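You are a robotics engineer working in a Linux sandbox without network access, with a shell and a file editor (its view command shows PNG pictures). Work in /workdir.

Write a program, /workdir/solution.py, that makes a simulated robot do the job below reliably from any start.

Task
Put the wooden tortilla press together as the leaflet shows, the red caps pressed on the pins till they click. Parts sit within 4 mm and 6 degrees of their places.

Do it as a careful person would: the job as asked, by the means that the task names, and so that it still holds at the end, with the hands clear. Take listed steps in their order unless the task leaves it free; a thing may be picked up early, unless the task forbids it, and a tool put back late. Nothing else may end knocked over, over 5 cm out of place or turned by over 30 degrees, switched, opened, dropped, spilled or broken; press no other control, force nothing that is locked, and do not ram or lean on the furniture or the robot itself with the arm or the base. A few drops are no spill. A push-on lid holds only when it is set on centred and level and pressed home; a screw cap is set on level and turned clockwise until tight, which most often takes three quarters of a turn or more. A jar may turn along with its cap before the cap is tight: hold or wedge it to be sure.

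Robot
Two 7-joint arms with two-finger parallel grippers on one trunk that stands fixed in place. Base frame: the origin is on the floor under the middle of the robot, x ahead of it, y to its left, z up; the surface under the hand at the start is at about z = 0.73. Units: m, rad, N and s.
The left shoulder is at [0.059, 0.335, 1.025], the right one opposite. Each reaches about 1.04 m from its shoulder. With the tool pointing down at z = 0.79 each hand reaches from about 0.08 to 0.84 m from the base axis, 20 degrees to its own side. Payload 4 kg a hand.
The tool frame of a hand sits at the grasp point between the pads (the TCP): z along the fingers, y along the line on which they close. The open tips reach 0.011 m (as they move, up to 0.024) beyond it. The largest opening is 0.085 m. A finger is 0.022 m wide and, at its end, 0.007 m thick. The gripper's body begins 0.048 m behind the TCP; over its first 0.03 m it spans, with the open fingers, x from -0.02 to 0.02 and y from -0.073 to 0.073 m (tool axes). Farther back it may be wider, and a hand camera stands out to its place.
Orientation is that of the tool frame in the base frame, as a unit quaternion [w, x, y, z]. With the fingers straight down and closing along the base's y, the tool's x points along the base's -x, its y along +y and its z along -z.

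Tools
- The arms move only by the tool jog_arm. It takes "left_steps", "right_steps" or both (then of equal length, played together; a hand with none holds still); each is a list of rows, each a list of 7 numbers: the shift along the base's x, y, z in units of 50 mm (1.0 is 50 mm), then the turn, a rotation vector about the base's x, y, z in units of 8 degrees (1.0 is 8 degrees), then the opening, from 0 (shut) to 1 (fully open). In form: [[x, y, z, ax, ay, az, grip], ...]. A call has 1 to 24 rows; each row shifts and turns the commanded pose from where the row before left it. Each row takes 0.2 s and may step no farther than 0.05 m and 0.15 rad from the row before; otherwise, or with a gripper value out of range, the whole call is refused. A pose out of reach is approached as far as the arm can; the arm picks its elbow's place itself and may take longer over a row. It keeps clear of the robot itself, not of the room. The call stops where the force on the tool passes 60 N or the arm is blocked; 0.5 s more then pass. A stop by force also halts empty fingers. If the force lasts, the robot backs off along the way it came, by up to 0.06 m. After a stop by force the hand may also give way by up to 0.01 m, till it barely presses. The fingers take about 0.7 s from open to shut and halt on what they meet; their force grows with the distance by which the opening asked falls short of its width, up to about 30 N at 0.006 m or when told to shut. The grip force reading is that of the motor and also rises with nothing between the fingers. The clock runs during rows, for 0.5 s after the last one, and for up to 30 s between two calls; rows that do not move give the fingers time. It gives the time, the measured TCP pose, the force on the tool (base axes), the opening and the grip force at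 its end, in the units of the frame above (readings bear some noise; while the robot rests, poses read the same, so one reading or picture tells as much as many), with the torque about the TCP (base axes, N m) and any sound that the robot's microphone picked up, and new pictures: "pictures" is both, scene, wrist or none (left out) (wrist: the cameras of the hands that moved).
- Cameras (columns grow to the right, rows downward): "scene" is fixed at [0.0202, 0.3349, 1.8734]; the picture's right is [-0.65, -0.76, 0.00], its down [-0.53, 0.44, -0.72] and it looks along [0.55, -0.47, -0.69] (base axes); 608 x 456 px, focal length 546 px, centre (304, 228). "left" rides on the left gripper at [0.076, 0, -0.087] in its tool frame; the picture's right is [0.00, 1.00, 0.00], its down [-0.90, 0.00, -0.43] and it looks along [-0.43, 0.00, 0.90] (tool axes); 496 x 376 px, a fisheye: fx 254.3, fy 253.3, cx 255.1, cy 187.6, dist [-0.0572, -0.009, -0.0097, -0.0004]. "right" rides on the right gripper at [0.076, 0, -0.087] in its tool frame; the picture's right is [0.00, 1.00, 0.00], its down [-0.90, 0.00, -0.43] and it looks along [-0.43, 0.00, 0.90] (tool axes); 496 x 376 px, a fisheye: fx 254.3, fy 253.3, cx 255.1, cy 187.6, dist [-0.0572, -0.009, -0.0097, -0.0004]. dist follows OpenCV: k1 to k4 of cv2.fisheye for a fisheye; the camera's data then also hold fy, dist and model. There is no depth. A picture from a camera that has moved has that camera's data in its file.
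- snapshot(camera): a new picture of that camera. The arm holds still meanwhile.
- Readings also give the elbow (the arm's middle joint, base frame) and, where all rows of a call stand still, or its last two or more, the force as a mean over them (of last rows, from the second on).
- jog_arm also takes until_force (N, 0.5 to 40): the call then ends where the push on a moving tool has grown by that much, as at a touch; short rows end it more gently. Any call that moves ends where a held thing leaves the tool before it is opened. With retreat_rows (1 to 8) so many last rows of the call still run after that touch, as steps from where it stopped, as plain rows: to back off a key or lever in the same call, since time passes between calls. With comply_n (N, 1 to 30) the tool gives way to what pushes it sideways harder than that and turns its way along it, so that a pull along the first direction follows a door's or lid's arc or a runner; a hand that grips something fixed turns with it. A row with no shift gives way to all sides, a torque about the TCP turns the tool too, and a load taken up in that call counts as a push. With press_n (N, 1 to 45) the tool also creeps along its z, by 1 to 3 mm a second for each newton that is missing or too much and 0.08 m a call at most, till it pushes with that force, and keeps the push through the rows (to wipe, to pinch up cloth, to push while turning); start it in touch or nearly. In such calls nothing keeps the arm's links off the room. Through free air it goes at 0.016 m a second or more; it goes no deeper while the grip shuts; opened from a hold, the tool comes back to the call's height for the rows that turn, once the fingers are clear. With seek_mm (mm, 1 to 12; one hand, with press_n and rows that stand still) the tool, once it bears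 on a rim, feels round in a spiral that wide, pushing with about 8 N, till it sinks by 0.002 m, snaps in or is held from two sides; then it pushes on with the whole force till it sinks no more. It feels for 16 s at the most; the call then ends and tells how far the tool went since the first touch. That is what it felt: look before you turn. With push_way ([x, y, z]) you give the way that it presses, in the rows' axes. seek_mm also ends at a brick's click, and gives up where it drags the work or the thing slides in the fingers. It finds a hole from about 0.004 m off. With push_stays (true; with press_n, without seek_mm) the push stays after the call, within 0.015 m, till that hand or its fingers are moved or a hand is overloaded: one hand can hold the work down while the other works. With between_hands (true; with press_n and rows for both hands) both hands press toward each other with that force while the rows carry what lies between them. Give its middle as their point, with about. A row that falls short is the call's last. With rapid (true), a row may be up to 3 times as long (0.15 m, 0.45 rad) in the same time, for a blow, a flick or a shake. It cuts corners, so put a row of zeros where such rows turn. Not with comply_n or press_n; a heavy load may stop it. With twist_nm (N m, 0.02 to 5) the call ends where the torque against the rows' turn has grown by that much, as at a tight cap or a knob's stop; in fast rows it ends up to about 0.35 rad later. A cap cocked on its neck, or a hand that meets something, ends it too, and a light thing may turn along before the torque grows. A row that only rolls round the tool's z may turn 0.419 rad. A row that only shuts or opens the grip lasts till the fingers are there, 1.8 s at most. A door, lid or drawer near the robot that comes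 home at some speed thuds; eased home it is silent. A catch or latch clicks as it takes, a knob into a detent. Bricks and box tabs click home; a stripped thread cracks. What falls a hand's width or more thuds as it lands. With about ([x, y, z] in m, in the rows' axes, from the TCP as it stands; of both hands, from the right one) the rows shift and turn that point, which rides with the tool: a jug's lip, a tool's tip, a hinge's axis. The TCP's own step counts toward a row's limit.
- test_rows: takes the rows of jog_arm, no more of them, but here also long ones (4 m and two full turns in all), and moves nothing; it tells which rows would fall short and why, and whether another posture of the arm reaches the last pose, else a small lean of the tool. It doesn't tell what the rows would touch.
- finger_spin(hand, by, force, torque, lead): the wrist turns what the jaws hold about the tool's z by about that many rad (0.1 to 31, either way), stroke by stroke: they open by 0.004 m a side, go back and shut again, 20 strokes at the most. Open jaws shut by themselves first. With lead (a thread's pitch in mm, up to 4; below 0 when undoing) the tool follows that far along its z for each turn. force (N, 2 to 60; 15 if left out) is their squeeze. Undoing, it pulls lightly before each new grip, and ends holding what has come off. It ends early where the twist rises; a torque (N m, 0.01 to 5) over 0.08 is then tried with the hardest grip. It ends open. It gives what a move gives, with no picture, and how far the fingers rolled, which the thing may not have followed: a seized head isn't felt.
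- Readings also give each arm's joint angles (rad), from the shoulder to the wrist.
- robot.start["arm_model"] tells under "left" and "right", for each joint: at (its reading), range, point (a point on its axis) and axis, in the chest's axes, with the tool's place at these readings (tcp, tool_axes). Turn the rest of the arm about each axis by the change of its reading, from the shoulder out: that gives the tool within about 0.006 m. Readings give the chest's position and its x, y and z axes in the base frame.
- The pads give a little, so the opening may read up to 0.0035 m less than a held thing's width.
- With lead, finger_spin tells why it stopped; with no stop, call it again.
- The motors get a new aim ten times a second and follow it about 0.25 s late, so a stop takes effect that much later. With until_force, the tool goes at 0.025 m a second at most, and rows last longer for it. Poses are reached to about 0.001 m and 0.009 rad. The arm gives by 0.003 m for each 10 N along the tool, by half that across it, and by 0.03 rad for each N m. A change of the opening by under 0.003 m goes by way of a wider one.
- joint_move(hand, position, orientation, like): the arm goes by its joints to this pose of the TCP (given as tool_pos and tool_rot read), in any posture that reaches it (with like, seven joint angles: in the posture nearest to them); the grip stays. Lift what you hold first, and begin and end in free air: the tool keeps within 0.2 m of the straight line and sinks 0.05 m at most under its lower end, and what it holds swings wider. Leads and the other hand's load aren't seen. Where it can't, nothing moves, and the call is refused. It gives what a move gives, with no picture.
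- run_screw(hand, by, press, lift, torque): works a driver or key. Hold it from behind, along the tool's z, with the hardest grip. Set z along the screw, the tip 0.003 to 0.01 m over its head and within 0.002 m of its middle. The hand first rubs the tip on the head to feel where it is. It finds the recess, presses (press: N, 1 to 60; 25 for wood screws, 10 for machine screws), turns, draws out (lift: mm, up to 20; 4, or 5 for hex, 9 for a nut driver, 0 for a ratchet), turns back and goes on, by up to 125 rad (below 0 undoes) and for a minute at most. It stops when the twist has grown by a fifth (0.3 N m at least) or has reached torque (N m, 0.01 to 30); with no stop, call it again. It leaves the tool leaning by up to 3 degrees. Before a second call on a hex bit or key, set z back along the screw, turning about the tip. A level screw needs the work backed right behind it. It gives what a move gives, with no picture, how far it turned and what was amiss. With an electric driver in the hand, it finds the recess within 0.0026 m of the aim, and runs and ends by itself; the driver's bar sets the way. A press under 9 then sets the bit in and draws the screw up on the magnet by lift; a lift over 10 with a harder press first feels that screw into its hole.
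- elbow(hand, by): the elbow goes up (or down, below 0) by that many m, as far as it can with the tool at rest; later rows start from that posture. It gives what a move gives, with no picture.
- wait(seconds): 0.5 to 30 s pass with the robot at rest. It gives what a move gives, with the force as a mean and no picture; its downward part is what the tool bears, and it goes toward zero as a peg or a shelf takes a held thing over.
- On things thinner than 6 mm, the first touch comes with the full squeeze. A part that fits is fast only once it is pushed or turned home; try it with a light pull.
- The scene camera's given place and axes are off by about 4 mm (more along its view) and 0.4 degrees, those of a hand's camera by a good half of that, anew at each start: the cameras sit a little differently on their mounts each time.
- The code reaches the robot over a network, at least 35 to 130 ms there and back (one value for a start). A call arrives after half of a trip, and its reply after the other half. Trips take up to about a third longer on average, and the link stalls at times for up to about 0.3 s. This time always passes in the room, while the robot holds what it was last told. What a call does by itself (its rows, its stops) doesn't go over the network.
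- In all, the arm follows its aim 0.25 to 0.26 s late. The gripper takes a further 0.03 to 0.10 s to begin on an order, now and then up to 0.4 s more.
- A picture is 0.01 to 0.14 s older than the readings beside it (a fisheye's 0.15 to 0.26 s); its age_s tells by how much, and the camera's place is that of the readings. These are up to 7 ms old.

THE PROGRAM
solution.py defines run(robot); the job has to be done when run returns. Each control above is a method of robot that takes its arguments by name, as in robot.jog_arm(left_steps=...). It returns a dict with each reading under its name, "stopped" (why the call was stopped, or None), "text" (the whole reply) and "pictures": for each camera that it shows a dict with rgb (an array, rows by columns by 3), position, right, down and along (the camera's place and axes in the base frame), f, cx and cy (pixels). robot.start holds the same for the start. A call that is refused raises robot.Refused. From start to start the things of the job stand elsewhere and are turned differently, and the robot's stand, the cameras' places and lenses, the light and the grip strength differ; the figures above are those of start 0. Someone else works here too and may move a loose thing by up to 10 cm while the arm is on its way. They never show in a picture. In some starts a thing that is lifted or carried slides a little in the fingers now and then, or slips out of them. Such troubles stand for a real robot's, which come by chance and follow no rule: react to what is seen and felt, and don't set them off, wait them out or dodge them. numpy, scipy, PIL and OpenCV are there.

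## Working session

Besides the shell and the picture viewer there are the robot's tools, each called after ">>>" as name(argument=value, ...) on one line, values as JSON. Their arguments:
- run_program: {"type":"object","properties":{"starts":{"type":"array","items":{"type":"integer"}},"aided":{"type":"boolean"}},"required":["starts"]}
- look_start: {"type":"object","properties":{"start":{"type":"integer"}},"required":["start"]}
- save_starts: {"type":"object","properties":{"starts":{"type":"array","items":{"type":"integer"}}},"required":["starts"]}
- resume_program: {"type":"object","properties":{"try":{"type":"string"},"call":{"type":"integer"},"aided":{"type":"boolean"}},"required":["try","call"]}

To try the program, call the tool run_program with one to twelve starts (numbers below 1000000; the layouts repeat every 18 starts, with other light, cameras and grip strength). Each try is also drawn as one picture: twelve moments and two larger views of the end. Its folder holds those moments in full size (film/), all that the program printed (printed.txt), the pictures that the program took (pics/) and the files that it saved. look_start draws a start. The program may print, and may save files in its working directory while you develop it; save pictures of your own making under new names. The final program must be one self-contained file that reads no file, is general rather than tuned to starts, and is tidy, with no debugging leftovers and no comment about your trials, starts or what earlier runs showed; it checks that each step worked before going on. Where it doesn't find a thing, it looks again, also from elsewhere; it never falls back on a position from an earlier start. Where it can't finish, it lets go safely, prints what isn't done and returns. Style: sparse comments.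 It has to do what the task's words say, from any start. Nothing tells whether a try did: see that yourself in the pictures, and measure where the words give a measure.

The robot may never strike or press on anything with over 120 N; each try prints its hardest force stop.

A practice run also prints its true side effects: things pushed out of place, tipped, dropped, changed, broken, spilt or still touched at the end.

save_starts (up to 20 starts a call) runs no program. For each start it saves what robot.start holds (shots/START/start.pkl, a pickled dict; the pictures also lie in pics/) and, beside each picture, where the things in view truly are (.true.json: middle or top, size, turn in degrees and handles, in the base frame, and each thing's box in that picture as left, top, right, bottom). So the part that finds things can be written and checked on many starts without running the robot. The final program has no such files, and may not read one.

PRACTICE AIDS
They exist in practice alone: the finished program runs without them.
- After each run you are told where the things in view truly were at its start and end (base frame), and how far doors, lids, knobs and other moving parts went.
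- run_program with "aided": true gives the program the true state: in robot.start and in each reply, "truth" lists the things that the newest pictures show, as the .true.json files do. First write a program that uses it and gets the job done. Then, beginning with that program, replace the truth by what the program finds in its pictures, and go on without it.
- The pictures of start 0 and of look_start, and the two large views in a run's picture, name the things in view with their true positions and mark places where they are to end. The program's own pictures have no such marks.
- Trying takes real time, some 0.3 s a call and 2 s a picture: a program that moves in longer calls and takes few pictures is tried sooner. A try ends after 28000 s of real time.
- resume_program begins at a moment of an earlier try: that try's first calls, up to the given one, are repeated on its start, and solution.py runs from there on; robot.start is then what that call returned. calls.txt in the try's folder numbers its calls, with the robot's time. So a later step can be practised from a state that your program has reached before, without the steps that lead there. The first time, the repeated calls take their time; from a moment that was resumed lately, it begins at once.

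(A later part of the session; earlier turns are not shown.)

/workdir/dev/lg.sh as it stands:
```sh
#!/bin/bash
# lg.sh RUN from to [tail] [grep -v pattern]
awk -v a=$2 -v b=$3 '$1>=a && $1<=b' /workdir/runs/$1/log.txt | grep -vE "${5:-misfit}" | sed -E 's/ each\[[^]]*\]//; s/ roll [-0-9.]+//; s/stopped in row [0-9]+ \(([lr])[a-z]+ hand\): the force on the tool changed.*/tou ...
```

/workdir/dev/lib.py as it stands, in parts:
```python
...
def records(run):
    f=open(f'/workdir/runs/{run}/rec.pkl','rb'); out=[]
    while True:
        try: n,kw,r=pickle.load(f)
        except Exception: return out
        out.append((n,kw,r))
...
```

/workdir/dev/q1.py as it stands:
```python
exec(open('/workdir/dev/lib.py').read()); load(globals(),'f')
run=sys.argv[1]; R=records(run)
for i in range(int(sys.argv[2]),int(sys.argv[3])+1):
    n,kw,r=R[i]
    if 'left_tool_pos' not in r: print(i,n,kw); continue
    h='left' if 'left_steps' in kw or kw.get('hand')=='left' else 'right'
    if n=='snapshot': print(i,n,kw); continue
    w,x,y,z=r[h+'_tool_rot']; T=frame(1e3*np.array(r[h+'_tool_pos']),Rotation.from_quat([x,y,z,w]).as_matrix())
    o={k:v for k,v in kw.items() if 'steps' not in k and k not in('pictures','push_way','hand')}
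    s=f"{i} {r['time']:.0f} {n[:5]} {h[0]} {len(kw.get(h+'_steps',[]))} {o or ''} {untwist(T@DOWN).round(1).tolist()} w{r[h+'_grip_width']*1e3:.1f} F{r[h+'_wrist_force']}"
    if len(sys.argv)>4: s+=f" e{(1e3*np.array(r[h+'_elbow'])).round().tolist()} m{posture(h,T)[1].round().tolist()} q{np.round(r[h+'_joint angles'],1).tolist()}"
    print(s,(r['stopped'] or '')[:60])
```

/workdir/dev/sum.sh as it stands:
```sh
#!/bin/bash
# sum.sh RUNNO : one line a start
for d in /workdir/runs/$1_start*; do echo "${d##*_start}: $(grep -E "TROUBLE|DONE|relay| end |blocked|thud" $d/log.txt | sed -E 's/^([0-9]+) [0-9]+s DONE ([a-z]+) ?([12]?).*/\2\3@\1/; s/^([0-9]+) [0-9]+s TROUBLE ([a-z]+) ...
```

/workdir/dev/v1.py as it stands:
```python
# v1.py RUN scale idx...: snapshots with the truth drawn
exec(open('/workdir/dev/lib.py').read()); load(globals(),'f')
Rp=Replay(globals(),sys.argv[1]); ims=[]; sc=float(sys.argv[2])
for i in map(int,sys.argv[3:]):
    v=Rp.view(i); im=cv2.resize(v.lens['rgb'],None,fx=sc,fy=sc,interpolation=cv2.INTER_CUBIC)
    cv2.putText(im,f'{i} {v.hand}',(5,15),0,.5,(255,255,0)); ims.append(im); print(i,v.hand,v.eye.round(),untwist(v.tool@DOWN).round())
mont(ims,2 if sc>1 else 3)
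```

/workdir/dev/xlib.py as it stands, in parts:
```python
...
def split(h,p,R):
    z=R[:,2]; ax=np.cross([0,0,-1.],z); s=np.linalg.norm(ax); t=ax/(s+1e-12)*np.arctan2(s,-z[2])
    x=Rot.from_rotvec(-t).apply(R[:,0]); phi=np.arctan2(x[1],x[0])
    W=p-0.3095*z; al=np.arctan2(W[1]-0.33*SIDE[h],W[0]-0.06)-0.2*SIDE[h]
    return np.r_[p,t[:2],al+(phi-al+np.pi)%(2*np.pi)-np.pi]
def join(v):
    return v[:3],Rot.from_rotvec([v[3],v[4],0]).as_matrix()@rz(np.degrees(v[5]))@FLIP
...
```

```bash
cd /workdir; cat dev/devlog.py; dev/sum.sh 017; cat dev/ed.py
```

```text
# ---- development wrapper
import pickle as _pk, time as _tm
_STATE = {'truth': None, 'n': 0, 't': 0}
_LOG = None


def _truth(name, T):
    k = name.split()[0]
    c = apply(T, np.array({'base': (0, 0, 55), 'lid': (27, 0, 23), 'saddle': (0, 0, 0), 'lever': (116.5, 0, 0), 'pin': (26, 0, 0), 'cap': (12, 0, 0)}[k], float))
    yaw = np.degrees(np.arctan2(T[1, 0], T[0, 0]))
    s = f'({c[0]:.1f},{c[1]:.1f},{c[2]:.1f}) yaw {yaw:.1f} pitch {np.degrees(np.arcsin(T[2, 0])):.1f} roll {np.degrees(np.arcsin(T[2, 1])):.1f}'
    L = [t for t in _STATE['truth'] or [] if t['name'].split()[-1] == k]
    if L:
        t = min(L, key=lambda t: norm(np.array(t['centre']) * 1e3 - c))
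        d = c - np.array(t['centre']) * 1e3
        s += f' ERR({d[0]:.1f},{d[1]:.1f},{d[2]:.1f})'
        if k not in ('pin', 'cap'):
            s += f" {(yaw - t['yaw']) % 180 - 90:.1f} tilt {t['tilt']}"
    return s


def log(tag, *a):
    global _LOG
    if _LOG is None:
        _LOG = open('log.txt', 'w')
    out = []
    if tag in ('TRACK', 'MEASURE'):
        name, job, extra = a
        _pk.dump((tag, _STATE['n'], name, {k: getattr(job, k) for k in _KEYS + ('held', 'holder', 'hold', 'holds')}, extra), open('fits.pkl', 'ab'))
        return
    if tag == 'STEP':
        name, job = a
        if name in _SAVED:
            return
        _SAVED.add(name)
        _pk.dump(({k: getattr(job, k) for k in _KEYS}, {k: getattr(job.arms, k) for k in _ARMS}, job.arms.now['time']), open(f"state_{name.replace(' ', '')}.pkl", 'wb'))
        a = (name,)
    for v in a:
        if isinstance(v, Fit):
            v = f"n{v.count} e{v.edges:.2f} w{v.worst:.2f} c{v.colour:.2f} each{np.round(v.each, 2).tolist()} " + _truth(a[0], v.pose)
        elif isinstance(v, np.ndarray) and v.shape == (4, 4):
            v = _truth(a[0], v) if isinstance(a[0], str) and a[0].split()[0] in MODELS else np.round(untwist(v), 1).tolist()
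        elif isinstance(v, (np.ndarray, float)):
            v = np.round(v, 1).tolist()
        out.append(str(v))
    print(f"{_STATE['n']} {_STATE['t']:.0f}s {tag}", *out, file=_LOG, flush=True)


class _Rec:
    def __init__(self, robot):
        self._r, self.start, self.Refused = robot, robot.start, robot.Refused
        self._f = open('rec.pkl', 'wb')
        self._keep('start', {}, robot.start)

    def _keep(self, name, kw, r):
        _STATE['truth'] = r.get('truth') or _STATE['truth']
        _STATE['t'] = r.get('time', _STATE['t'])
        q = dict(r)
        q['pictures'] = {c: dict(p, rgb=cv2.imencode('.png', p['rgb'])[1]) for c, p in r.get('pictures', {}).items()}
        _pk.dump((name, kw, q), self._f)
        self._f.flush()

    def __getattr__(self, name):
        def call(**kw):
            r = getattr(self._r, name)(**kw)
            _STATE['n'] += 1
            self._keep(name, kw, r)
            if r.get('stopped') or 'heard' in r.get('text', ''):
                log('!', name, (r.get('stopped') or '')[:90], [l for l in r['text'].split('\n') if l.startswith('heard')])
            return r
        return call


_run = run


def run(robot):
    t0 = _tm.time()
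    try:
        _run(_Rec(robot))
    finally:
        log('end', f'real {_tm.time() - t0:.0f}s cpu {_tm.process_time():.0f}s')


_KEYS = ('at', 'joined', 'rests', 'floor', 'bounds', 'area')
_ARMS = ('aim', 'grip', 'nominal', 'mounts')
_RESUME = None
_SAVED = set()
109: lid@60 pin1@99 [182 cap does not go in] [225 cap has slid too far in fingers] [226 right hand has no clear way] [244 right hand has no clear way] [244 right hand has no clear way] [268 right hand has no clear way] [278 right hand has no clear way] [278 right hand has no clear way] [306 right hand has no clear way] [307 right hand has no clear way] [327 right hand has no clear way] [327 right hand has no clear way] [363 right hand has no clear way] [363 right hand has no clear way] END 829s 
110: lid@53 [115 base moved] [202 base moved] [204 left arm was held up: ] [229 left arm was held up: ] [231 it slipped out of fingers] [322 something is in way] [324 left arm was held up: ] [358 left arm was held up: ] [366 something is in way] END 965s 
112: lid@59 pin1@100 cap1@166 [183 saddle moved] saddle@240 lever@282 pin2@320 cap2@356 END 742s 
115: lid@54 pin1@105 cap1@145 saddle@176 lever@216 pin2@258 cap2@290 END 633s 
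122: [44 lid moved] lid@91 pin1@137 cap1@182 saddle@210 lever@257 pin2@292 cap2@336 END 744s 
123: lid@62 [129 something is in way] [148 base moved] [154 something is in way] [165 no camera can get a view] 170 415s ! jog_arm stopped in row 18 (left hand): held thing left tool [170 it slipped out of fingers] [317 pin has slid too far in fingers] [382 base moved] [404 pin has slid too far in fingers] END 1036s 
124: lid@59 pin1@96 cap1@130 saddle@168 lever@208 [237 left hand has no clear way] [243 no camera can get a view] [355 pin is nowhere to be seen] lever@429 [537 pin is nowhere to be seen] [656 pin is nowhere to be seen] [780 pin is nowhere to be seen] [869 pin is nowhere to be seen] lever@888 [1030 pin is nowhere to be seen] END 2591s 
125: lid@58 pin1@110 [179 cap does not go in] [234 cap does not go in] cap1@310 saddle@345 lever@385 pin2@424 cap2@465 END 1002s 
48: lid@56 [95 pin has slid too far in fingers] pin1@186 cap1@223 saddle@251 lever@297 [355 pin is nowhere to be seen] [431 pin is nowhere to be seen] [520 pin is nowhere to be seen] [628 pin is nowhere to be seen] [706 pin is nowhere to be seen] [796 pin is nowhere to be seen] [891 pin is nowhere to be seen] END 2321s 
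49: lid@54 pin1@96 cap1@130 saddle@163 lever@209 pin2@250 cap2@285 END 605s 
66: lid@58 pin1@100 cap1@137 saddle@170 [194 it slipped out of fingers] [228 lever moved] [256 lever cannot be reached] [287 lever cannot be reached] [306 lever cannot be reached] [323 lever cannot be reached] [339 lever cannot be reached] END 829s 
9: lid@58 pin1@97 cap1@138 saddle@171 lever@214 pin2@256 cap2@293 END 626s 
def sub(f,old,new,upto=None):
    import glob
    p=glob.glob(f'/workdir/src/{f}_*.py')[0] if len(f)==1 else f; s=open(p).read()
    assert s.count(old)==1,(f,old,s.count(old))
    i=s.index(old); j=s.index(upto,i+1) if upto else i+len(old)
    open(p,'w').write(s[:i]+new+s[j:])
```

```bash
cd /workdir; dev/lg.sh 017_start109 80 230 70 "zzz| fit |search"
```

```text
149 352s inhand cap 1 n71 e0.76 w0.72 c0.98 (550.3,206.5,787.3) yaw 4.8 pitch -6.3 ERR(-3.7,0.5,-1.7) [-1.4, -0.0, 2.0, 0.0, -8.4, -0.0]
149 352s misfit cap 1 [19.3, -0.8, 0.1] [-0.2, 7.9, 3.0]
152 354s inhand cap 1 n74 e0.75 w0.74 c0.98 (551.9,206.3,788.7) yaw 1.7 pitch 1.1 ERR(-4.1,0.3,-3.3) [-0.1, -0.1, 0.3, 0.0, -0.5, -0.0]
152 354s inhand cap 1 n74 e0.76 w0.74 c0.98 (551.5,206.4,788.4) yaw 2.0 pitch 0.3 ERR(-4.5,0.4,-3.6) [-0.4, -0.1, 0.7, 0.0, -1.3, 0.0]
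152 354s misfit cap 1 [20.7, -0.1, -0.1] [0.1, 0.6, -0.0]
154 360s misfit cap 1 [10.7, 0.8, 0.4] [0.1, -0.1, -0.0]
155 362s ! jog_arm touch r
156 367s ! jog_arm stopped in row 3 (right hand): it sank and bears again, or is held from two sides; the com []
156 367s misfit cap 1 [-3.5, 1.6, -1.7] [-0.2, -0.4, 0.1]
157 368s press -5.0 [2.6, 0.7, -1.3] [-1.2, -0.8, 0.4]
158 368s press -6.5 [5.3, 1.9, -1.2] [-1.8, -0.6, 0.4]
159 369s press -8.0 [5.9, 1.8, -1.6] [-2.6, 0.1, -0.9]
159 369s misfit cap 1 [-4.3, 1.7, -1.8] [-0.1, -0.7, -0.1]
159 369s misfit cap 1 [-4.3, 1.7, -1.8] [-0.1, -0.7, -0.1]
162 371s inhand cap 1 n72 e0.74 w0.74 c0.98 (556.1,207.2,789.3) yaw -1.4 pitch 10.6 ERR(-1.9,0.2,-0.7) [-1.1, -0.0, -0.7, 0.0, 0.3, 0.0]
162 371s inhand cap 1 n72 e0.78 w0.76 c0.98 (556.4,206.8,790.4) yaw -1.6 pitch 11.2 ERR(-1.6,-0.2,0.4) [-0.9, 0.0, -2.0, 0.0, 1.0, 0.0]
162 371s misfit cap 1 [25.9, 0.6, -1.6] [-0.2, -8.9, -3.4]
165 374s inhand cap 1 n73 e0.64 w0.69 c0.98 (552.4,207.1,788.8) yaw 2.4 pitch 1.3 ERR(-1.6,0.1,-0.2) [-1.0, -0.0, -0.8, 0.0, -0.2, -0.0]
165 374s inhand cap 1 n73 e0.75 w0.68 c0.98 (550.6,207.7,787.1) yaw 5.2 pitch -6.4 ERR(-3.4,0.7,-1.9) [-1.5, -0.0, 2.0, 0.0, -8.4, -0.0]
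165 374s misfit cap 1 [20.3, 0.1, -0.2] [0.0, 8.1, 3.1]
168 376s inhand cap 1 n75 e0.74 w0.71 c0.98 (550.6,207.8,788.9) yaw 2.1 pitch 1.3 ERR(-4.4,0.8,-3.1) [0.0, -0.0, -0.0, 0.0, -0.6, 0.0]
168 376s inhand cap 1 n75 e0.74 w0.69 c0.98 (550.5,207.8,788.8) yaw 2.2 pitch 0.9 ERR(-4.5,0.8,-3.2) [-0.0, -0.1, 0.1, 0.0, -1.0, 0.0]
168 376s misfit cap 1 [20.3, 0.9, 0.1] [-0.1, 0.4, -0.1]
170 382s misfit cap 1 [10.2, 0.1, 0.1] [0.2, -0.1, -0.1]
171 383s misfit cap 1 [6.4, -0.0, 1.5] [0.2, -0.3, -0.3]
172 384s press 4.9 [4.2, 0.3, -0.4] [-3.3, -0.1, 0.9]
173 385s press 3.4 [5.3, 1.7, -0.7] [-4.0, -0.5, 0.7]
174 386s press 1.9 [6.7, -0.3, -0.6] [-5.1, -0.5, -0.5]
175 387s press 0.4 [6.3, 1.1, -1.5] [-5.7, -0.1, 0.7]
176 388s press -1.1 [2.4, 1.0, -1.6] [-3.6, -0.1, -0.4]
177 388s press -2.6 [4.1, 1.4, -2.9] [-4.0, 0.4, 0.4]
178 389s press -4.1 [5.6, 2.6, -2.1] [-3.4, -0.9, 0.0]
179 390s press -5.6 [7.6, 3.5, -3.4] [-5.1, -0.1, 1.0]
180 391s press -7.1 [8.0, 4.2, -5.3] [-5.8, 0.4, 1.6]
181 392s press -8.6 [8.3, 3.7, -4.5] [-5.7, -0.6, 0.6]
181 392s misfit cap 1 [-4.3, -0.4, 0.2] [0.1, -0.6, -0.2]
181 392s misfit cap 1 [-4.3, -0.4, 0.2] [0.1, -0.6, -0.2]
182 393s TROUBLE cap 1 the cap does not go in
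183 394s misfit cap 1 [19.6, -0.8, 0.9] [-0.1, -0.0, 0.2]
183 394s misfit cap 1 [19.6, -0.8, 0.9] [-0.1, -0.0, 0.2]
192 418s located base (489.6,89.8,796.3) yaw 92.2 pitch -0.1 ERR(-0.4,-0.2,0.3) 0.2 tilt 2
197 427s misfit pin 1 [0.0, -0.0, -0.0] [-0.0, -0.0, 0.0]
204 442s inhand cap 1 n74 e0.71 w0.67 c0.98 (559.5,207.8,789.7) yaw 0.9 pitch 9.1 ERR(-1.5,-0.2,-0.3) [-0.5, -0.1, 0.0, 0.0, -1.6, -0.0]
204 442s inhand cap 1 n74 e0.78 w0.72 c0.98 (557.8,208.1,787.7) yaw 1.0 pitch 8.2 ERR(-3.2,0.1,-2.3) [-2.1, -0.1, 2.2, 0.0, -2.4, 0.0]
204 442s misfit cap 1 [29.3, 0.7, -2.4] [-0.1, -6.4, -1.4]
207 444s inhand cap 1 n74 e0.76 w0.73 c0.98 (548.4,206.5,788.1) yaw 2.5 pitch 1.5 ERR(-4.6,-0.5,-1.9) [-0.2, -0.0, 0.3, 0.0, -0.3, -0.0]
207 444s inhand cap 1 n73 e0.79 w0.72 c0.98 (547.2,206.6,786.7) yaw 2.6 pitch 0.9 ERR(-5.8,-0.4,-3.3) [-1.1, 0.0, 1.8, -0.0, -0.9, -0.0]
207 444s misfit cap 1 [20.4, -0.8, -0.4] [-0.1, 0.3, 0.0]
209 450s misfit cap 1 [10.6, -1.2, 0.3] [-0.1, 0.2, 0.1]
210 452s misfit cap 1 [3.9, -0.9, -0.2] [-0.1, 0.2, 0.1]
211 453s press 2.4 [1.1, 2.9, -3.6] [-0.6, 0.5, 0.4]
212 454s press 0.9 [3.3, 2.6, -4.0] [-0.8, 0.1, 0.3]
213 455s press -0.6 [3.2, 3.4, -4.1] [-1.5, -1.1, 0.3]
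214 456s press -2.1 [3.8, 2.7, -4.3] [-1.8, -0.7, -0.2]
215 456s press -3.6 [4.2, 3.3, -4.2] [-3.4, -0.1, 0.9]
216 457s press -5.1 [5.5, 4.1, -5.1] [-3.8, -0.5, 1.1]
217 458s press -6.6 [4.6, 3.3, -4.7] [-4.2, -2.0, 0.0]
218 459s press -8.1 [6.1, 5.1, -5.5] [-4.8, -2.7, 0.2]
218 459s misfit cap 1 [-2.8, -2.1, -0.4] [-0.0, -0.4, -0.1]
218 459s misfit cap 1 [-2.8, -2.1, -0.4] [-0.0, -0.4, -0.1]
221 460s inhand cap 1 n72 e0.75 w0.75 c0.98 (551.7,204.5,791.0) yaw 2.2 pitch 4.1 ERR(-2.3,-0.5,-0.0) [-0.5, -0.1, -0.1, 0.0, -0.1, -0.0]
221 460s inhand cap 1 n71 e0.78 w0.75 c0.98 (550.3,204.7,789.6) yaw 2.2 pitch 3.8 ERR(-3.7,-0.3,-1.4) [-1.8, -0.1, 1.5, 0.0, -0.4, -0.0]
221 460s misfit cap 1 [7.7, 0.1, 2.4] [0.0, -2.3, 4.7]
224 463s inhand cap 1 n75 e0.75 w0.68 c0.97 (565.5,203.0,789.7) yaw -2.4 pitch 2.2 ERR(-1.5,0.0,-0.3) [-0.7, -0.0, 0.2, -0.0, 0.0, -0.0]
224 463s inhand cap 1 n73 e0.75 w0.68 c0.97 (564.1,203.3,788.4) yaw -2.4 pitch 2.0 ERR(-2.9,0.3,-1.6) [-1.9, -0.1, 1.7, 0.0, -0.2, -0.0]
224 463s misfit cap 1 [21.2, 0.4, 1.0] [-0.0, -0.4, 0.4]
225 465s TROUBLE cap 1 the cap has slid too far in the fingers
226 467s misfit cap 1 [21.2, 0.2, 0.8] [0.4, 0.0, -0.1]
226 467s TROUBLE cap 1 the right hand has no clear way
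226 467s misfit cap 1 [21.2, 0.2, 0.8] [0.4, 0.0, -0.1]
```

```bash
cd /workdir; dev/lg.sh 017_start109 100 148 30 "zzz| fit |search"; python dev/q1.py 017_start109 128 182 | cut -c1-170 | grep -v snapshot | head -60
```

```text
108 272s located cap 1 (511.7,-212.9,762.9) yaw -88.4 pitch -0.0 ERR(-0.3,0.1,0.9)
108 272s plan cap 1 right 0.9 [19.7, 0.0, 21.9, -0.0, 10.0, 0.0] [-5.0, 0.0, 0.0] [20.0, 0.0, 0.0]
108 272s misfit pin 1 [-9.7, -0.1, 2.9] [0.0, -2.8, 0.1]
126 316s gripped right 22 [1.3, -0.3, 1.9]
133 331s inhand cap 1 n73 e0.71 w0.72 c0.98 (559.7,207.8,790.4) yaw 2.0 pitch 1.7 ERR(-1.3,-0.2,0.4) [-0.9, -0.0, -1.1, 0.0, -0.0, 0.0]
133 331s inhand cap 1 n73 e0.75 w0.75 c0.98 (557.8,208.5,788.5) yaw 5.0 pitch -6.3 ERR(-3.2,0.5,-1.5) [-1.3, -0.1, 1.8, 0.0, -8.6, -0.0]
133 331s misfit cap 1 [26.0, 1.4, 1.1] [-0.0, 8.0, 3.3]
136 334s inhand cap 1 n72 e0.73 w0.71 c0.98 (553.2,206.7,788.4) yaw 1.8 pitch 1.0 ERR(-3.8,0.7,-2.6) [-0.1, -0.0, 0.2, 0.0, -0.5, -0.0]
136 334s inhand cap 1 n73 e0.74 w0.72 c0.98 (552.9,206.8,788.1) yaw 1.9 pitch 0.6 ERR(-4.1,0.8,-2.9) [-0.2, -0.0, 0.5, 0.0, -1.0, 0.0]
136 334s misfit cap 1 [21.3, 0.4, -0.5] [0.1, 0.6, 0.1]
138 340s misfit cap 1 [10.7, -1.1, -0.5] [0.1, -0.0, -0.0]
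139 341s ! jog_arm touch r
140 345s ! jog_arm stopped in row 3 (right hand): it sank and bears again, or is held from two sides; the com []
140 345s misfit cap 1 [-3.1, 0.6, -2.1] [0.2, -0.5, -0.2]
141 346s press -4.6 [3.5, 0.6, -0.7] [-1.0, 0.1, 0.1]
142 347s press -6.1 [4.2, 2.1, -0.3] [-0.4, -0.4, 1.1]
143 348s press -7.6 [5.1, 2.0, -0.5] [-3.3, -0.4, 0.2]
143 348s misfit cap 1 [-3.7, 0.9, -2.0] [0.3, -1.0, -0.6]
143 348s misfit cap 1 [-3.7, 0.9, -2.0] [0.3, -1.0, -0.6]
146 349s inhand cap 1 n73 e0.71 w0.65 c0.98 (557.2,206.4,789.3) yaw -2.1 pitch 11.0 ERR(-1.8,0.4,0.3) [-1.0, -0.0, -1.0, 0.0, 0.2, 0.0]
146 349s inhand cap 1 n74 e0.74 w0.68 c0.98 (557.0,206.2,789.7) yaw -2.3 pitch 11.4 ERR(-2.0,0.2,0.7) [-1.2, -0.0, -1.5, 0.0, 0.7, 0.0]
146 349s misfit cap 1 [25.6, 0.6, -1.8] [0.1, -9.3, -3.8]
128 322 jog_a r 13  [539.9, -11.6, 913.8, 11.2, 12.4, -43.2] w22.1 F[0.3, 0.5, -0.2] 
129 325 jog_a r 13  [566.4, 198.3, 914.4, 19.7, 8.5, 4.0] w22.1 F[-0.4, -0.4, -0.2] 
130 328 jog_a r 13 {'until_force': 10} [568.0, 199.7, 862.4, 19.7, 8.5, 4.0] w22.1 F[-0.5, -0.3, -0.4] 
131 331 jog_a r 13 {'until_force': 10} [568.4, 200.9, 810.5, 19.7, 8.5, 4.0] w22.1 F[0.7, 1.4, -0.1] 
134 334 jog_a r 5  [560.4, 198.4, 811.6, 20.0, 0.2, 2.1] w22.1 F[0.4, 0.6, 1.0] 
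137 336 jog_a r 3  [560.3, 198.6, 812.8, 19.9, -0.5, 2.1] w22.1 F[0.2, 0.6, 0.6] 
138 340 jog_a r 12 {'until_force': 3} [549.5, 196.5, 811.5, 20.0, -0.5, 2.1] w22.1 F[0.1, 0.8, 0.4] 
139 341 jog_a r 5 {'until_force': 4} [547.4, 195.9, 811.8, 20.0, -0.9, 1.8] w22.1 F[0.1, 0.2, 0.7] stopped in row 5 (right hand): the force on the tool changed
140 345 jog_a r 3 {'press_n': 3, 'seek_mm': 4} [535.5, 197.7, 809.6, 20.2, -0.9, 2.0] w22.1 F[0.5, 0.7, 0.5] stopped in row 3 (right hand): it sank and bears again, or i
141 346 jog_a r 1  [535.4, 197.6, 809.7, 20.2, -1.0, 1.8] w22.1 F[3.5, 0.6, -0.7] 
142 347 jog_a r 1  [535.2, 197.6, 809.7, 20.3, -1.4, 1.6] w22.1 F[4.2, 2.1, -0.3] 
143 348 jog_a r 1  [534.6, 197.8, 809.8, 20.3, -1.5, 1.6] w22.1 F[5.1, 2.0, -0.5] 
144 349 jog_a r 4  [562.2, 198.7, 810.6, 20.2, -1.2, 1.7] w22.1 F[-0.6, -0.7, 0.0] 
147 352 jog_a r 5  [561.1, 198.9, 809.5, 19.6, 8.6, 3.9] w22.1 F[-0.1, 0.2, 0.7] 
150 354 jog_a r 5  [559.3, 197.9, 812.2, 20.1, 0.3, 2.1] w22.1 F[-0.8, -0.1, -0.2] 
153 357 jog_a r 3  [559.2, 198.0, 812.1, 20.0, -0.3, 2.2] w22.1 F[0.4, 0.2, 0.3] 
154 360 jog_a r 11 {'until_force': 3} [548.9, 198.4, 812.6, 20.0, -0.3, 2.2] w22.1 F[-0.7, -0.7, -0.9] 
155 362 jog_a r 5 {'until_force': 4} [545.2, 197.5, 813.6, 20.0, -0.7, 2.1] w22.1 F[0.5, -0.5, 0.3] stopped in row 5 (right hand): the force on the tool changed
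156 367 jog_a r 3 {'press_n': 3, 'seek_mm': 4} [534.7, 199.0, 810.3, 19.8, -0.6, 2.4] w22.1 F[0.8, 0.2, -1.2] stopped in row 3 (right hand): it sank and bears again, or i
157 368 jog_a r 1  [534.6, 199.0, 810.3, 19.8, -0.7, 2.3] w22.1 F[2.6, 0.7, -1.3] 
158 368 jog_a r 1  [533.9, 199.0, 810.3, 19.9, -0.9, 2.2] w22.1 F[5.3, 1.9, -1.2] 
159 369 jog_a r 1  [533.7, 198.9, 810.2, 19.9, -0.9, 2.2] w22.1 F[5.9, 1.8, -1.6] 
160 371 jog_a r 4  [561.6, 199.7, 810.9, 19.8, -0.5, 2.3] w22.1 F[0.2, -0.4, -0.8] 
163 374 jog_a r 5  [561.5, 200.1, 809.2, 19.7, 8.9, 4.3] w22.1 F[-0.5, 0.5, 0.4] 
166 376 jog_a r 5  [557.8, 199.6, 812.2, 19.8, 0.1, 2.4] w22.1 F[0.1, -0.2, -0.6] 
169 379 jog_a r 3  [559.0, 198.4, 812.2, 20.2, -0.3, 2.4] w22.1 F[-0.1, 0.5, 0.2] 
170 382 jog_a r 12 {'until_force': 3} [547.6, 198.2, 812.1, 20.2, -0.3, 2.4] w22.1 F[-0.1, -0.7, -0.1] 
171 383 jog_a r 5 {'until_force': 4} [543.6, 197.9, 813.4, 20.2, -0.6, 2.3] w22.1 F[2.7, 0.6, -0.3] 
172 384 jog_a r 1  [542.8, 197.3, 813.6, 19.9, -0.7, 2.5] w22.1 F[4.2, 0.3, -0.4] 
173 385 jog_a r 1  [542.4, 197.3, 813.6, 19.9, -0.8, 2.5] w22.1 F[5.3, 1.7, -0.7] 
174 386 jog_a r 1  [542.0, 197.0, 813.8, 19.9, -0.9, 2.5] w22.1 F[6.7, -0.3, -0.6] 
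175 387 jog_a r 1  [541.3, 196.5, 813.9, 20.0, -1.0, 2.4] w22.1 F[6.3, 1.1, -1.5] 
176 388 jog_a r 1  [535.8, 197.7, 812.3, 19.9, -0.6, 2.6] w22.1 F[2.4, 1.0, -1.6] 
177 388 jog_a r 1  [534.8, 197.8, 811.9, 19.8, -0.6, 2.5] w22.1 F[4.1, 1.4, -2.9] 
178 389 jog_a r 1  [534.4, 197.7, 811.9, 20.0, -0.7, 2.5] w22.1 F[5.6, 2.6, -2.1] 
179 390 jog_a r 1  [533.9, 197.6, 811.8, 20.0, -0.8, 2.5] w22.1 F[7.6, 3.5, -3.4] 
180 391 jog_a r 1  [533.3, 197.2, 811.9, 20.0, -0.9, 2.4] w22.1 F[8.0, 4.2, -5.3] 
181 392 jog_a r 1  [532.9, 197.2, 811.9, 20.0, -0.9, 2.4] w22.1 F[8.3, 3.7, -4.5] 
182 393 jog_a r 4  [557.3, 198.6, 813.8, 19.9, -0.2, 2.8] w22.1 F[0.1, -0.3, 0.3] 
```

```bash
cd /workdir; python dev/v1.py 017_start109 1.5 148 149 151 152; ls runs/017_start109 runs/017_start109/film
```

```text
148 right [650. 175. 882.] [561. 199. 810.  20.   9.   4.]
149 left [319. 171. 860.] [416. 197. 803. -25. -31. 175.]
151 right [636. 168. 896.] [559. 198. 812.  20.   0.   2.]
152 left [319. 171. 860.] [416. 197. 802. -25. -31. 175.]
runs/017_start109:
calls.txt
film
film.png
fits.pkl
log.txt
pics
printed.txt
rec.pkl
solution.py
state_cap1.pkl
state_lid.pkl
state_pin1.pkl

runs/017_start109/film:
00_0s.png
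01_27s.png
02_91s.png
03_121s.png
04_153s.png
05_197s.png
06_280s.png
07_349s.png
08_434s.png
09_541s.png
10_744s.png
11_829s.png
```

View /workdir/pics/m0.png

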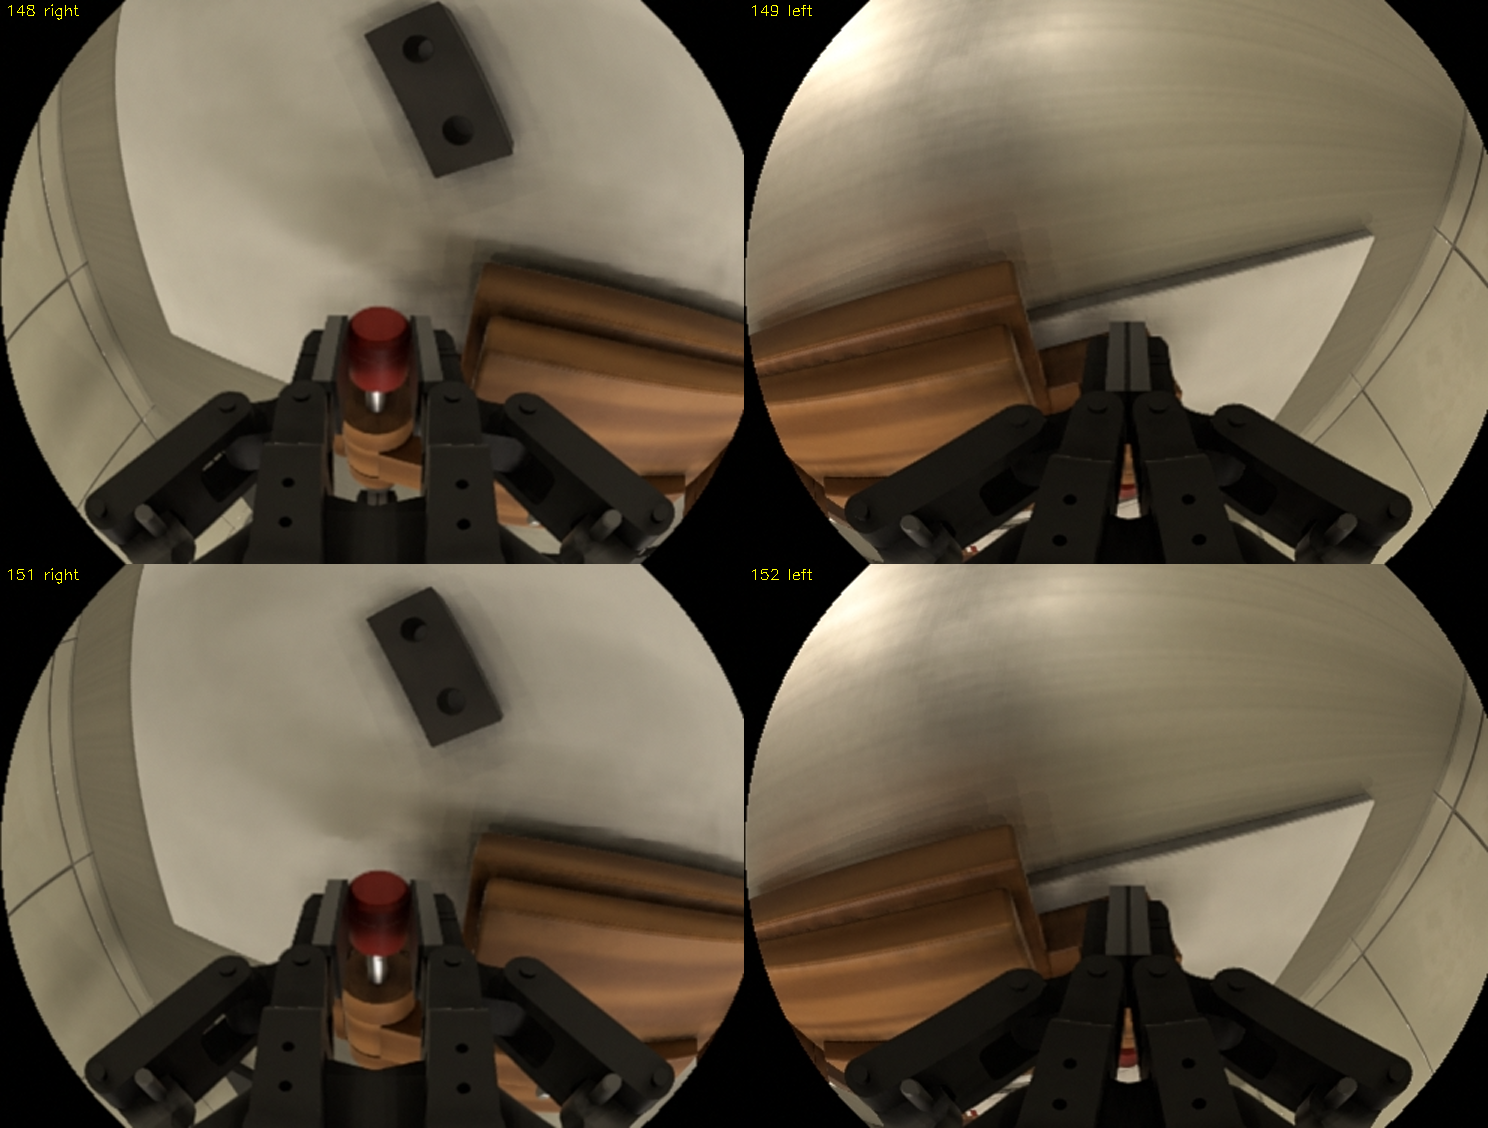

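```bash
cd /workdir; for d in runs/016_start* runs/017_start*; do awk '/ press /{last=$0; n++} /heard: snap/{getline; print FILENAME, n, $4,$5,$6,$7, "| before:", substr(last,index(last,"press"),45); n=0}' $d/log.txt | sed 's#runs/##; s#/log.txt##'; done | head -50
```

```text
016_start0 4 -2.6 [-0.6, -2.5, -1.2] | before: press -1.1 [0.3, -2.4, -0.4] [-0.1, 2.3, 0.6]
016_start0 4 -4.2 [1.6, -3.2, 0.3] | before: press -2.7 [0.3, -2.5, -0.8] [-0.7, 1.6, -0.2
016_start1 4 -3.5 [3.2, 0.5, -0.5] | before: press -2.0 [1.9, 0.3, 0.0] [-2.3, -0.4, -0.8]
016_start1 4 -3.9 [4.2, 1.3, -5.0] | before: press -2.4 [2.4, 1.3, -3.8] [-1.9, -0.7, 0.2]
016_start10 3 -2.3 [2.0, -1.5, 0.4] | before: press -0.8 [0.2, -1.2, 0.5] [0.4, 0.2, -0.3]
016_start10 4 -3.9 [-1.1, -4.6, 0.9] | before: press -2.4 [0.3, -2.7, 0.5] [-0.7, 2.4, 0.2]
016_start11 4 -3.3 [1.3, -3.0, 0.0] | before: press -1.8 [0.4, -1.5, 0.2] [0.1, 1.1, -0.7]
016_start11 4 -2.8 [-1.8, -3.3, 0.1] | before: press -1.3 [0.0, -3.0, 0.0] [0.1, 1.2, 0.3]
016_start12 2 -0.4 [-1.4, -1.8, 0.5] | before: press 1.1 [0.2, -0.4, -0.9] [-0.2, 1.9, -0.5]
016_start12 3 -2.9 [0.6, -2.5, -1.6] | before: press -1.4 [0.1, -2.0, -0.5] [0.7, 2.9, 0.8]
016_start13 8 -8.9 [-0.8, -7.6, -0.2] | before: press -7.4 [-2.1, -7.7, 0.4] [-1.1, 1.5, 0.7]
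016_start13 0 cap 2 [-2.8, -0.5, | before: press -7.4 [-2.1, -7.7, 0.4] [-1.1, 1.5, 0.7]
016_start3 4 -3.2 [0.8, -2.9, -0.7] | before: press -1.7 [-0.3, -2.0, 0.5] [0.2, 2.2, -0.1]
016_start3 2 -1.1 [-0.7, -1.7, 0.5] | before: press 0.4 [0.3, -1.8, 1.1] [-0.3, 2.5, 0.7]
016_start5 3 -2.1 [-1.1, -1.3, -1.0] | before: press -0.6 [0.1, 0.0, 0.2] [2.0, 1.0, -0.3]
016_start5 3 -2.7 [1.4, -2.5, 0.1] | before: press -1.2 [-0.6, -2.0, 0.0] [-0.8, 1.8, 0.0]
016_start6 4 -3.5 [0.7, -1.9, -1.5] | before: press -2.0 [-0.7, -0.5, 0.5] [1.0, 0.7, 0.7]
016_start6 3 -1.8 [0.4, -1.4, -0.4] | before: press -0.3 [-0.5, -0.9, -0.5] [1.0, 1.7, -0.7
016_start7 3 -2.9 [-0.5, -2.2, 0.3] | before: press -1.4 [0.2, -2.3, -0.4] [0.3, 1.5, 0.7]
016_start8 3 -1.6 [-0.1, -2.0, -0.2] | before: press -0.1 [-0.2, -1.5, -0.6] [0.4, 1.6, -0.1
016_start8 4 -3.0 [-0.1, -2.9, -0.8] | before: press -1.5 [0.5, -2.0, 0.3] [0.4, -0.4, 0.2]
016_start9 3 -2.2 [0.8, -2.8, 0.6] | before: press -0.7 [0.4, -1.5, -0.1] [-0.4, 0.6, -0.2
017_start112 17 -5.4 [-0.3, -5.0, -0.5] | before: press -3.9 [-0.5, -2.3, -0.4] [-0.7, 1.3, 0.0
017_start112 3 -1.8 [-0.2, -2.9, 1.0] | before: press -0.3 [1.1, -2.3, 0.5] [-0.5, 2.2, 0.7]
017_start115 3 -2.1 [0.4, -2.7, -0.6] | before: press -0.6 [-0.2, -1.9, -0.4] [-0.2, 1.9, 1.3
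017_start115 3 -2.7 [0.7, -1.5, -1.3] | before: press -1.2 [-0.1, -0.6, 0.0] [0.1, 0.8, 0.4]
017_start122 5 -4.0 [-0.7, 4.7, 0.7] | before: press -2.5 [-0.2, 3.5, -0.2] [0.3, -2.3, -0.3
017_start122 4 -3.2 [-0.4, 3.0, -1.3] | before: press -1.7 [-0.6, 2.7, -0.4] [0.1, -1.4, -0.7
017_start124 4 -2.8 [1.7, -1.4, -0.3] | before: press -1.3 [0.5, -0.3, -0.6] [-0.5, -0.5, 0.4
017_start125 45 -1.8 [-0.6, -1.9, 0.8] | before: press -0.3 [0.1, -2.3, 0.9] [0.2, 2.4, 1.1]
017_start125 3 -2.1 [0.4, -3.1, -0.6] | before: press -0.6 [0.3, -1.2, 0.1] [-0.2, 0.9, 0.5]
017_start48 3 -2.6 [0.8, -2.7, 0.7] | before: press -1.1 [-0.9, -1.1, 0.1] [0.7, 0.8, 0.6]
017_start49 3 -2.7 [-0.6, -2.5, -1.2] | before: press -1.2 [-0.5, -1.6, -0.6] [0.5, 2.6, 0.1]
017_start49 3 -3.2 [0.4, -2.2, -1.3] | before: press -1.7 [-0.4, -0.3, -0.7] [-1.1, 2.3, -0.
017_start66 4 -3.3 [0.5, -2.3, -0.9] | before: press -1.8 [-0.3, -1.2, -0.6] [-0.1, 1.0, 0.3
017_start9 3 -1.8 [0.7, -1.8, 0.0] | before: press -0.3 [0.5, -1.5, 0.0] [-0.3, 0.6, -0.2]
017_start9 3 -2.4 [1.8, -3.5, 0.2] | before: press -0.9 [0.7, -2.4, -0.4] [-0.2, 2.3, 0.8]
```

```bash
cd /workdir; dev/lg.sh 017_start125 130 312 60 "zzz| fit |search|misfit|inhand" | cut -c1-110
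```

```text
147 369s press -4.7 [-1.5, -1.9, 1.0] [-0.7, 0.3, -0.6]
148 370s press -6.2 [-0.6, -2.7, 0.0] [-0.2, 0.4, -0.1]
149 370s press -7.7 [-0.9, -5.4, 1.7] [0.1, 1.1, -0.3]
156 379s press 3.6 [-0.1, -3.2, 0.9] [0.6, 2.6, -0.3]
157 380s press 2.1 [-0.6, -3.8, 1.3] [-0.3, 3.0, 0.3]
158 381s press 0.6 [-0.6, -4.8, 0.7] [0.2, 3.6, 0.7]
159 381s press -0.9 [-0.2, -5.8, 0.5] [-1.5, 4.4, 0.3]
160 382s press -2.4 [-1.4, -7.0, 1.4] [0.0, 5.4, 0.6]
161 383s press -3.9 [-1.3, -6.8, 1.1] [-0.2, 5.5, -0.5]
162 384s press -5.4 [-1.8, -7.9, 0.4] [-0.4, 7.0, 0.2]
163 385s press -6.9 [-0.7, -9.1, 1.3] [-0.4, 7.9, 2.2]
164 385s press -8.4 [-0.7, -5.9, -2.3] [0.1, 3.5, 1.1]
171 394s press 2.1 [-0.1, -2.9, 0.0] [0.6, 1.7, -0.7]
172 395s press 0.6 [0.9, -3.5, -0.2] [0.1, 3.4, -0.5]
173 396s press -0.9 [0.1, -2.6, -1.0] [-0.4, 2.5, 0.5]
174 397s press -2.4 [1.3, -2.4, -2.2] [0.1, 3.1, 0.0]
175 397s press -3.9 [2.3, -2.2, -3.6] [-0.5, 2.9, -0.1]
176 398s press -5.4 [0.7, -3.7, -3.6] [-0.1, 2.0, 0.1]
177 399s press -6.9 [0.0, -6.2, -2.5] [-0.1, 2.4, 1.1]
178 400s press -8.4 [-0.7, -6.5, -1.2] [0.0, 2.5, -0.3]
179 401s TROUBLE cap 1 the cap does not go in
186 418s located base (598.4,72.3,795.5) yaw -4.9 pitch 0.1 ERR(-0.6,-0.7,-1.5) 0.1 tilt 0
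198 443s ! jog_arm touch r
199 450s ! jog_arm stopped in row 3 (right hand): it sank and bears again, or is held from two sides; the com 
200 451s press -4.6 [-1.0, -3.9, 0.6] [-0.6, 0.3, 0.0]
201 451s press -6.1 [-0.3, -2.8, 1.0] [0.1, 0.1, -1.0]
202 452s press -7.6 [-2.1, -6.3, 1.4] [0.0, 0.1, -0.9]
209 461s press 4.7 [-1.3, -4.1, 1.4] [0.5, 3.3, 0.0]
210 462s press 3.2 [-1.7, -4.8, 0.9] [0.0, 3.6, 0.1]
211 462s press 1.7 [-1.8, -4.9, 1.5] [0.8, 5.4, 0.6]
212 463s press 0.2 [-0.8, -4.6, 0.5] [0.1, 5.8, 0.1]
213 464s press -1.3 [-0.5, -6.0, 0.7] [-0.2, 5.8, 0.5]
214 465s press -2.8 [-0.7, -7.9, 0.3] [0.5, 6.5, 0.4]
215 466s press -4.3 [-1.7, -7.4, 0.9] [-0.3, 6.4, -0.5]
216 466s press -5.8 [0.2, -4.5, -2.9] [-0.2, 2.9, -0.4]
217 467s press -7.3 [-0.9, -7.0, -1.7] [0.8, 3.3, 0.2]
218 468s press -8.8 [-0.6, -6.5, -2.6] [0.6, 3.4, 0.3]
225 477s press 3.2 [-0.4, -3.4, 0.6] [0.8, 2.6, 0.5]
226 477s press 1.7 [-0.7, -4.3, 0.1] [0.0, 3.1, 0.2]
227 478s press 0.2 [-1.0, -4.2, 0.9] [0.4, 3.5, -0.9]
228 479s press -1.3 [-0.3, -4.9, 0.2] [0.7, 4.0, 0.2]
229 480s press -2.8 [-1.0, -5.8, 0.8] [-0.1, 6.1, 1.8]
230 481s press -4.3 [-0.3, -6.5, 0.8] [-0.8, 5.8, 0.5]
231 481s press -5.8 [-0.8, -7.4, 0.8] [0.0, 6.8, 0.0]
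232 482s press -7.3 [-2.0, -8.8, 0.9] [-0.5, 8.2, 0.1]
233 483s press -8.8 [-2.1, -8.4, 0.4] [0.9, 7.9, 1.0]
234 484s TROUBLE cap 1 the cap does not go in
240 496s ! jog_arm touch r
247 512s located base (598.2,72.1,795.1) yaw -5.6 pitch -0.1 ERR(0.2,0.1,-1.9) -0.6 tilt 0
274 583s located cap 1 (642.0,-102.4,750.8) yaw -149.0 pitch 1.2 ERR(1.0,-0.4,-2.2)
280 599s located cap 2 (481.8,-178.7,759.8) yaw -92.9 pitch -0.0 ERR(-0.2,0.3,-2.2)
280 599s plan cap 1 right 1.5 [15.5, -0.0, 21.6, -0.0, -0.0, 180.0] [0.0, 0.0, 0.0] [15.0, 0.0, 0.0]
295 630s gripped right 22 [-1.4, -0.5, 4.7]
304 645s press 2.7 [-0.4, -0.2, -0.6] [-0.3, 1.5, 0.8]
305 646s press 1.2 [-0.7, -0.3, -0.8] [0.1, 0.6, 0.9]
306 647s press -0.3 [0.1, -2.3, 0.9] [0.2, 2.4, 1.1]
307 647s ! jog_arm  ['heard: snap']
307 647s press -1.8 [-0.6, -1.9, 0.8] [0.2, 1.8, 0.5]
310 652s DONE cap 1 (709.6,19.1,785.2) yaw -95.7 pitch 0.0 ERR(1.6,1.1,-1.8)
310 652s STEP saddle
```

```bash
cd /workdir; dev/lg.sh 017_start125 108 156 30 "zzz| fit |search" | cut -c1-140; python dev/q1.py 017_start125 119 150 | grep -v snapshot | grep -E "until|press| 1  " | cut -c1-130; cat > dev/tr.py <<'E'
# tr.py RUN kinds a b : truth at the snapshots
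exec(open('/workdir/dev/lib.py').read())
R=records(sys.argv[1]); kinds=sys.argv[2].split(','); last=None
for i in range(int(sys.argv[3]),min(int(sys.argv[4])+1,len(R))):
    L=R[i][2].get('truth')
    if L and R[i][0]=='snapshot':
        s=' '.join(f"{t['name'].split()[-1]}{(np.array(t['centre'])*1e3).round().astype(int).tolist()}"+(f"y{t['yaw']}" if t['name'].split()[-1] in('base','lid','lever','saddle') else '')+f"t{t['tilt']}" for t in L if t['name'].split()[-1] in kinds).replace(', ',',')
        if s!=last: print(i,s)
        last=s
E
python dev/tr.py 017_start125 pin,cap,base 105 200
```

```text
110 288s misfit pin 1 [-9.9, 0.7, 3.3] [-0.0, -2.4, 0.6]
110 288s DONE pin 1 (716.9,82.9,786.8) yaw -92.3 pitch 2.4 ERR(-0.1,-2.1,-0.2)
110 288s STEP cap 1
110 288s misfit cap 1 [216.8, -160.8, -27.0] [-0.0, 2.2, 0.1]
119 308s located cap 1 (543.0,-181.4,759.8) yaw -93.0 pitch -0.0 ERR(1.0,0.6,-2.2)
119 308s plan cap 1 right 0.6 [19.7, 0.0, 21.9, -0.0, 10.0, 0.0] [-5.0, 0.0, 0.0] [10.0, 0.0, 0.0]
119 308s misfit pin 1 [-9.9, 0.7, 3.3] [-0.0, -2.4, 0.6]
137 349s gripped right 22 [6.0, -0.3, 1.6]
142 355s inhand cap 1 n72 e0.77 w0.64 c0.97 (712.2,-0.8,787.8) yaw -92.9 pitch -1.9 ERR(1.2,4.2,-7.2) [-2.7, 0.0, -1.8, -0.0, -1.9, 0.0]
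142 355s inhand cap 1 n72 e0.77 w0.62 c0.97 (712.2,0.4,788.1) yaw -92.9 pitch -2.4 ERR(1.2,5.4,-6.9) [-3.8, 0.1, -1.9, -0.0, -2.5, 0.0]
142 355s misfit cap 1 [26.6, -0.4, 2.7] [-0.1, 1.9, 0.1]
144 360s misfit cap 1 [10.5, -0.9, -0.4] [-0.1, -0.1, 0.2]
145 362s ! jog_arm touch r
146 368s ! jog_arm stopped in row 3 (right hand): it sank and bears again, or is held from two sides; the com []
146 368s misfit cap 1 [-3.2, 0.5, -3.1] [0.8, -0.2, 0.1]
147 369s press -4.7 [-1.5, -1.9, 1.0] [-0.7, 0.3, -0.6]
148 370s press -6.2 [-0.6, -2.7, 0.0] [-0.2, 0.4, -0.1]
149 370s press -7.7 [-0.9, -5.4, 1.7] [0.1, 1.1, -0.3]
149 370s misfit cap 1 [-3.5, 1.1, -3.3] [0.7, -0.4, -0.1]
149 370s misfit cap 1 [-3.5, 1.1, -3.3] [0.7, -0.4, -0.1]
152 372s inhand cap 1 n73 e0.70 w0.61 c0.98 (713.4,3.0,782.3) yaw -92.9 pitch 0.2 ERR(1.4,3.0,-6.7) [-2.7, 0.0, -1.8, -0.0, -2.0, 0.0]
152 372s inhand cap 1 n73 e0.76 w0.63 c0.98 (713.5,4.6,782.1) yaw -92.7 pitch -0.8 ERR(1.5,4.6,-6.9) [-4.1, 0.1, -1.3, -0.0, -2.9, 0.0]
152 372s misfit cap 1 [20.9, 0.7, -3.3] [0.7, 0.8, 0.3]
154 377s misfit cap 1 [10.1, -0.3, 0.2] [0.0, -0.1, -0.1]
155 378s misfit cap 1 [5.1, -0.1, -0.1] [0.0, -0.3, -0.1]
156 379s press 3.6 [-0.1, -3.2, 0.9] [0.6, 2.6, -0.3]
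125 325 jog_a l 5 {'until_force': 10} [719.0, 159.1, 834.3, -15.4, 8.1, 85.6] w0.2 F[-0.5, -0.9, 0.1] 
126 327 jog_a l 8 {'until_force': 6} [718.8, 159.1, 803.5, -15.4, 8.1, 85.6] w0.2 F[0.9, -0.3, 0.0] 
127 330 jog_a l 10 {'until_force': 6} [718.0, 139.9, 804.3, -15.3, 8.0, 86.2] w0.2 F[0.5, -0.3, -0.1] 
136 348 jog_a r 11 {'until_force': 6} [543.8, -190.4, 781.4, 4.2, 11.9, -92.7] w41.0 F[0.1, 0.5, -0.1] 
140 355 jog_a r 3 {'until_force': 10} [707.8, -11.5, 809.9, 15.7, -0.4, -91.9] w21.7 F[0.6, -0.5, -0.5] 
144 360 jog_a r 12 {'until_force': 3} [708.2, 5.4, 807.6, 14.1, -1.9, -91.6] w21.7 F[0.8, 0.3, -0.6] 
145 362 jog_a r 5 {'until_force': 4} [709.2, 8.0, 807.4, 14.2, -1.8, -91.6] w21.7 F[0.3, -0.5, -0.1] stopped in row 5 (right hand)
146 368 jog_a r 3 {'press_n': 3, 'seek_mm': 4} [710.0, 19.1, 804.8, 14.6, -2.7, -91.7] w21.7 F[0.0, -1.1, -0.8] stopped in row 3 (
147 369 jog_a r 1  [710.3, 19.1, 804.8, 14.5, -2.8, -91.7] w21.7 F[-1.5, -1.9, 1.0] 
148 370 jog_a r 1  [710.3, 19.1, 804.8, 14.5, -2.8, -91.8] w21.7 F[-0.6, -2.7, 0.0] 
149 370 jog_a r 1  [710.6, 19.4, 804.7, 14.4, -2.8, -91.8] w21.7 F[-0.9, -5.4, 1.7] 
109 base[601,75,797]y-93.0t0 pin[673,-191,762]t90 pin[717,85,787]t88 cap[542,-182,762]t90 cap[482,-179,762]t90
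133 base[601,75,797]y-93.0t0 pin[673,-191,762]t90 pin[716,73,787]t90 cap[542,-182,762]t90 cap[482,-179,762]t90
141 base[601,75,797]y-93.0t0 pin[673,-191,762]t90 pin[716,73,787]t90 cap[711,-5,794]t84 cap[481,-179,762]t90
142 base[601,75,797]y-93.0t0 pin[673,-191,762]t90 pin[716,73,787]t90 cap[711,-5,795]t84 cap[481,-179,762]t90
151 base[601,75,797]y-93.0t0 pin[673,-191,762]t90 pin[716,73,787]t90 cap[712,0,790]t82 cap[481,-179,762]t90
152 base[601,75,797]y-93.0t0 pin[673,-191,762]t90 pin[716,73,787]t90 cap[712,0,789]t82 cap[481,-179,762]t90
166 base[600,74,797]y-94.0t0 pin[673,-191,762]t90 pin[715,70,787]t90 cap[711,-2,793]t82 cap[481,-179,762]t90
182 base[599,73,797]y-95.0t0 pin[673,-191,762]t90 pin[713,67,787]t90 cap[708,-3,791]t82 cap[481,-179,762]t90
186 base[599,73,797]y-95.0t0 pin[673,-191,762]t90 pin[713,67,787]t90 cap[709,-3,791]t82 cap[481,-179,762]t90
194 base[599,73,797]y-95.0t0 pin[673,-191,762]t90 pin[714,67,787]t90 cap[705,-13,793]t82 cap[481,-179,762]t90
```

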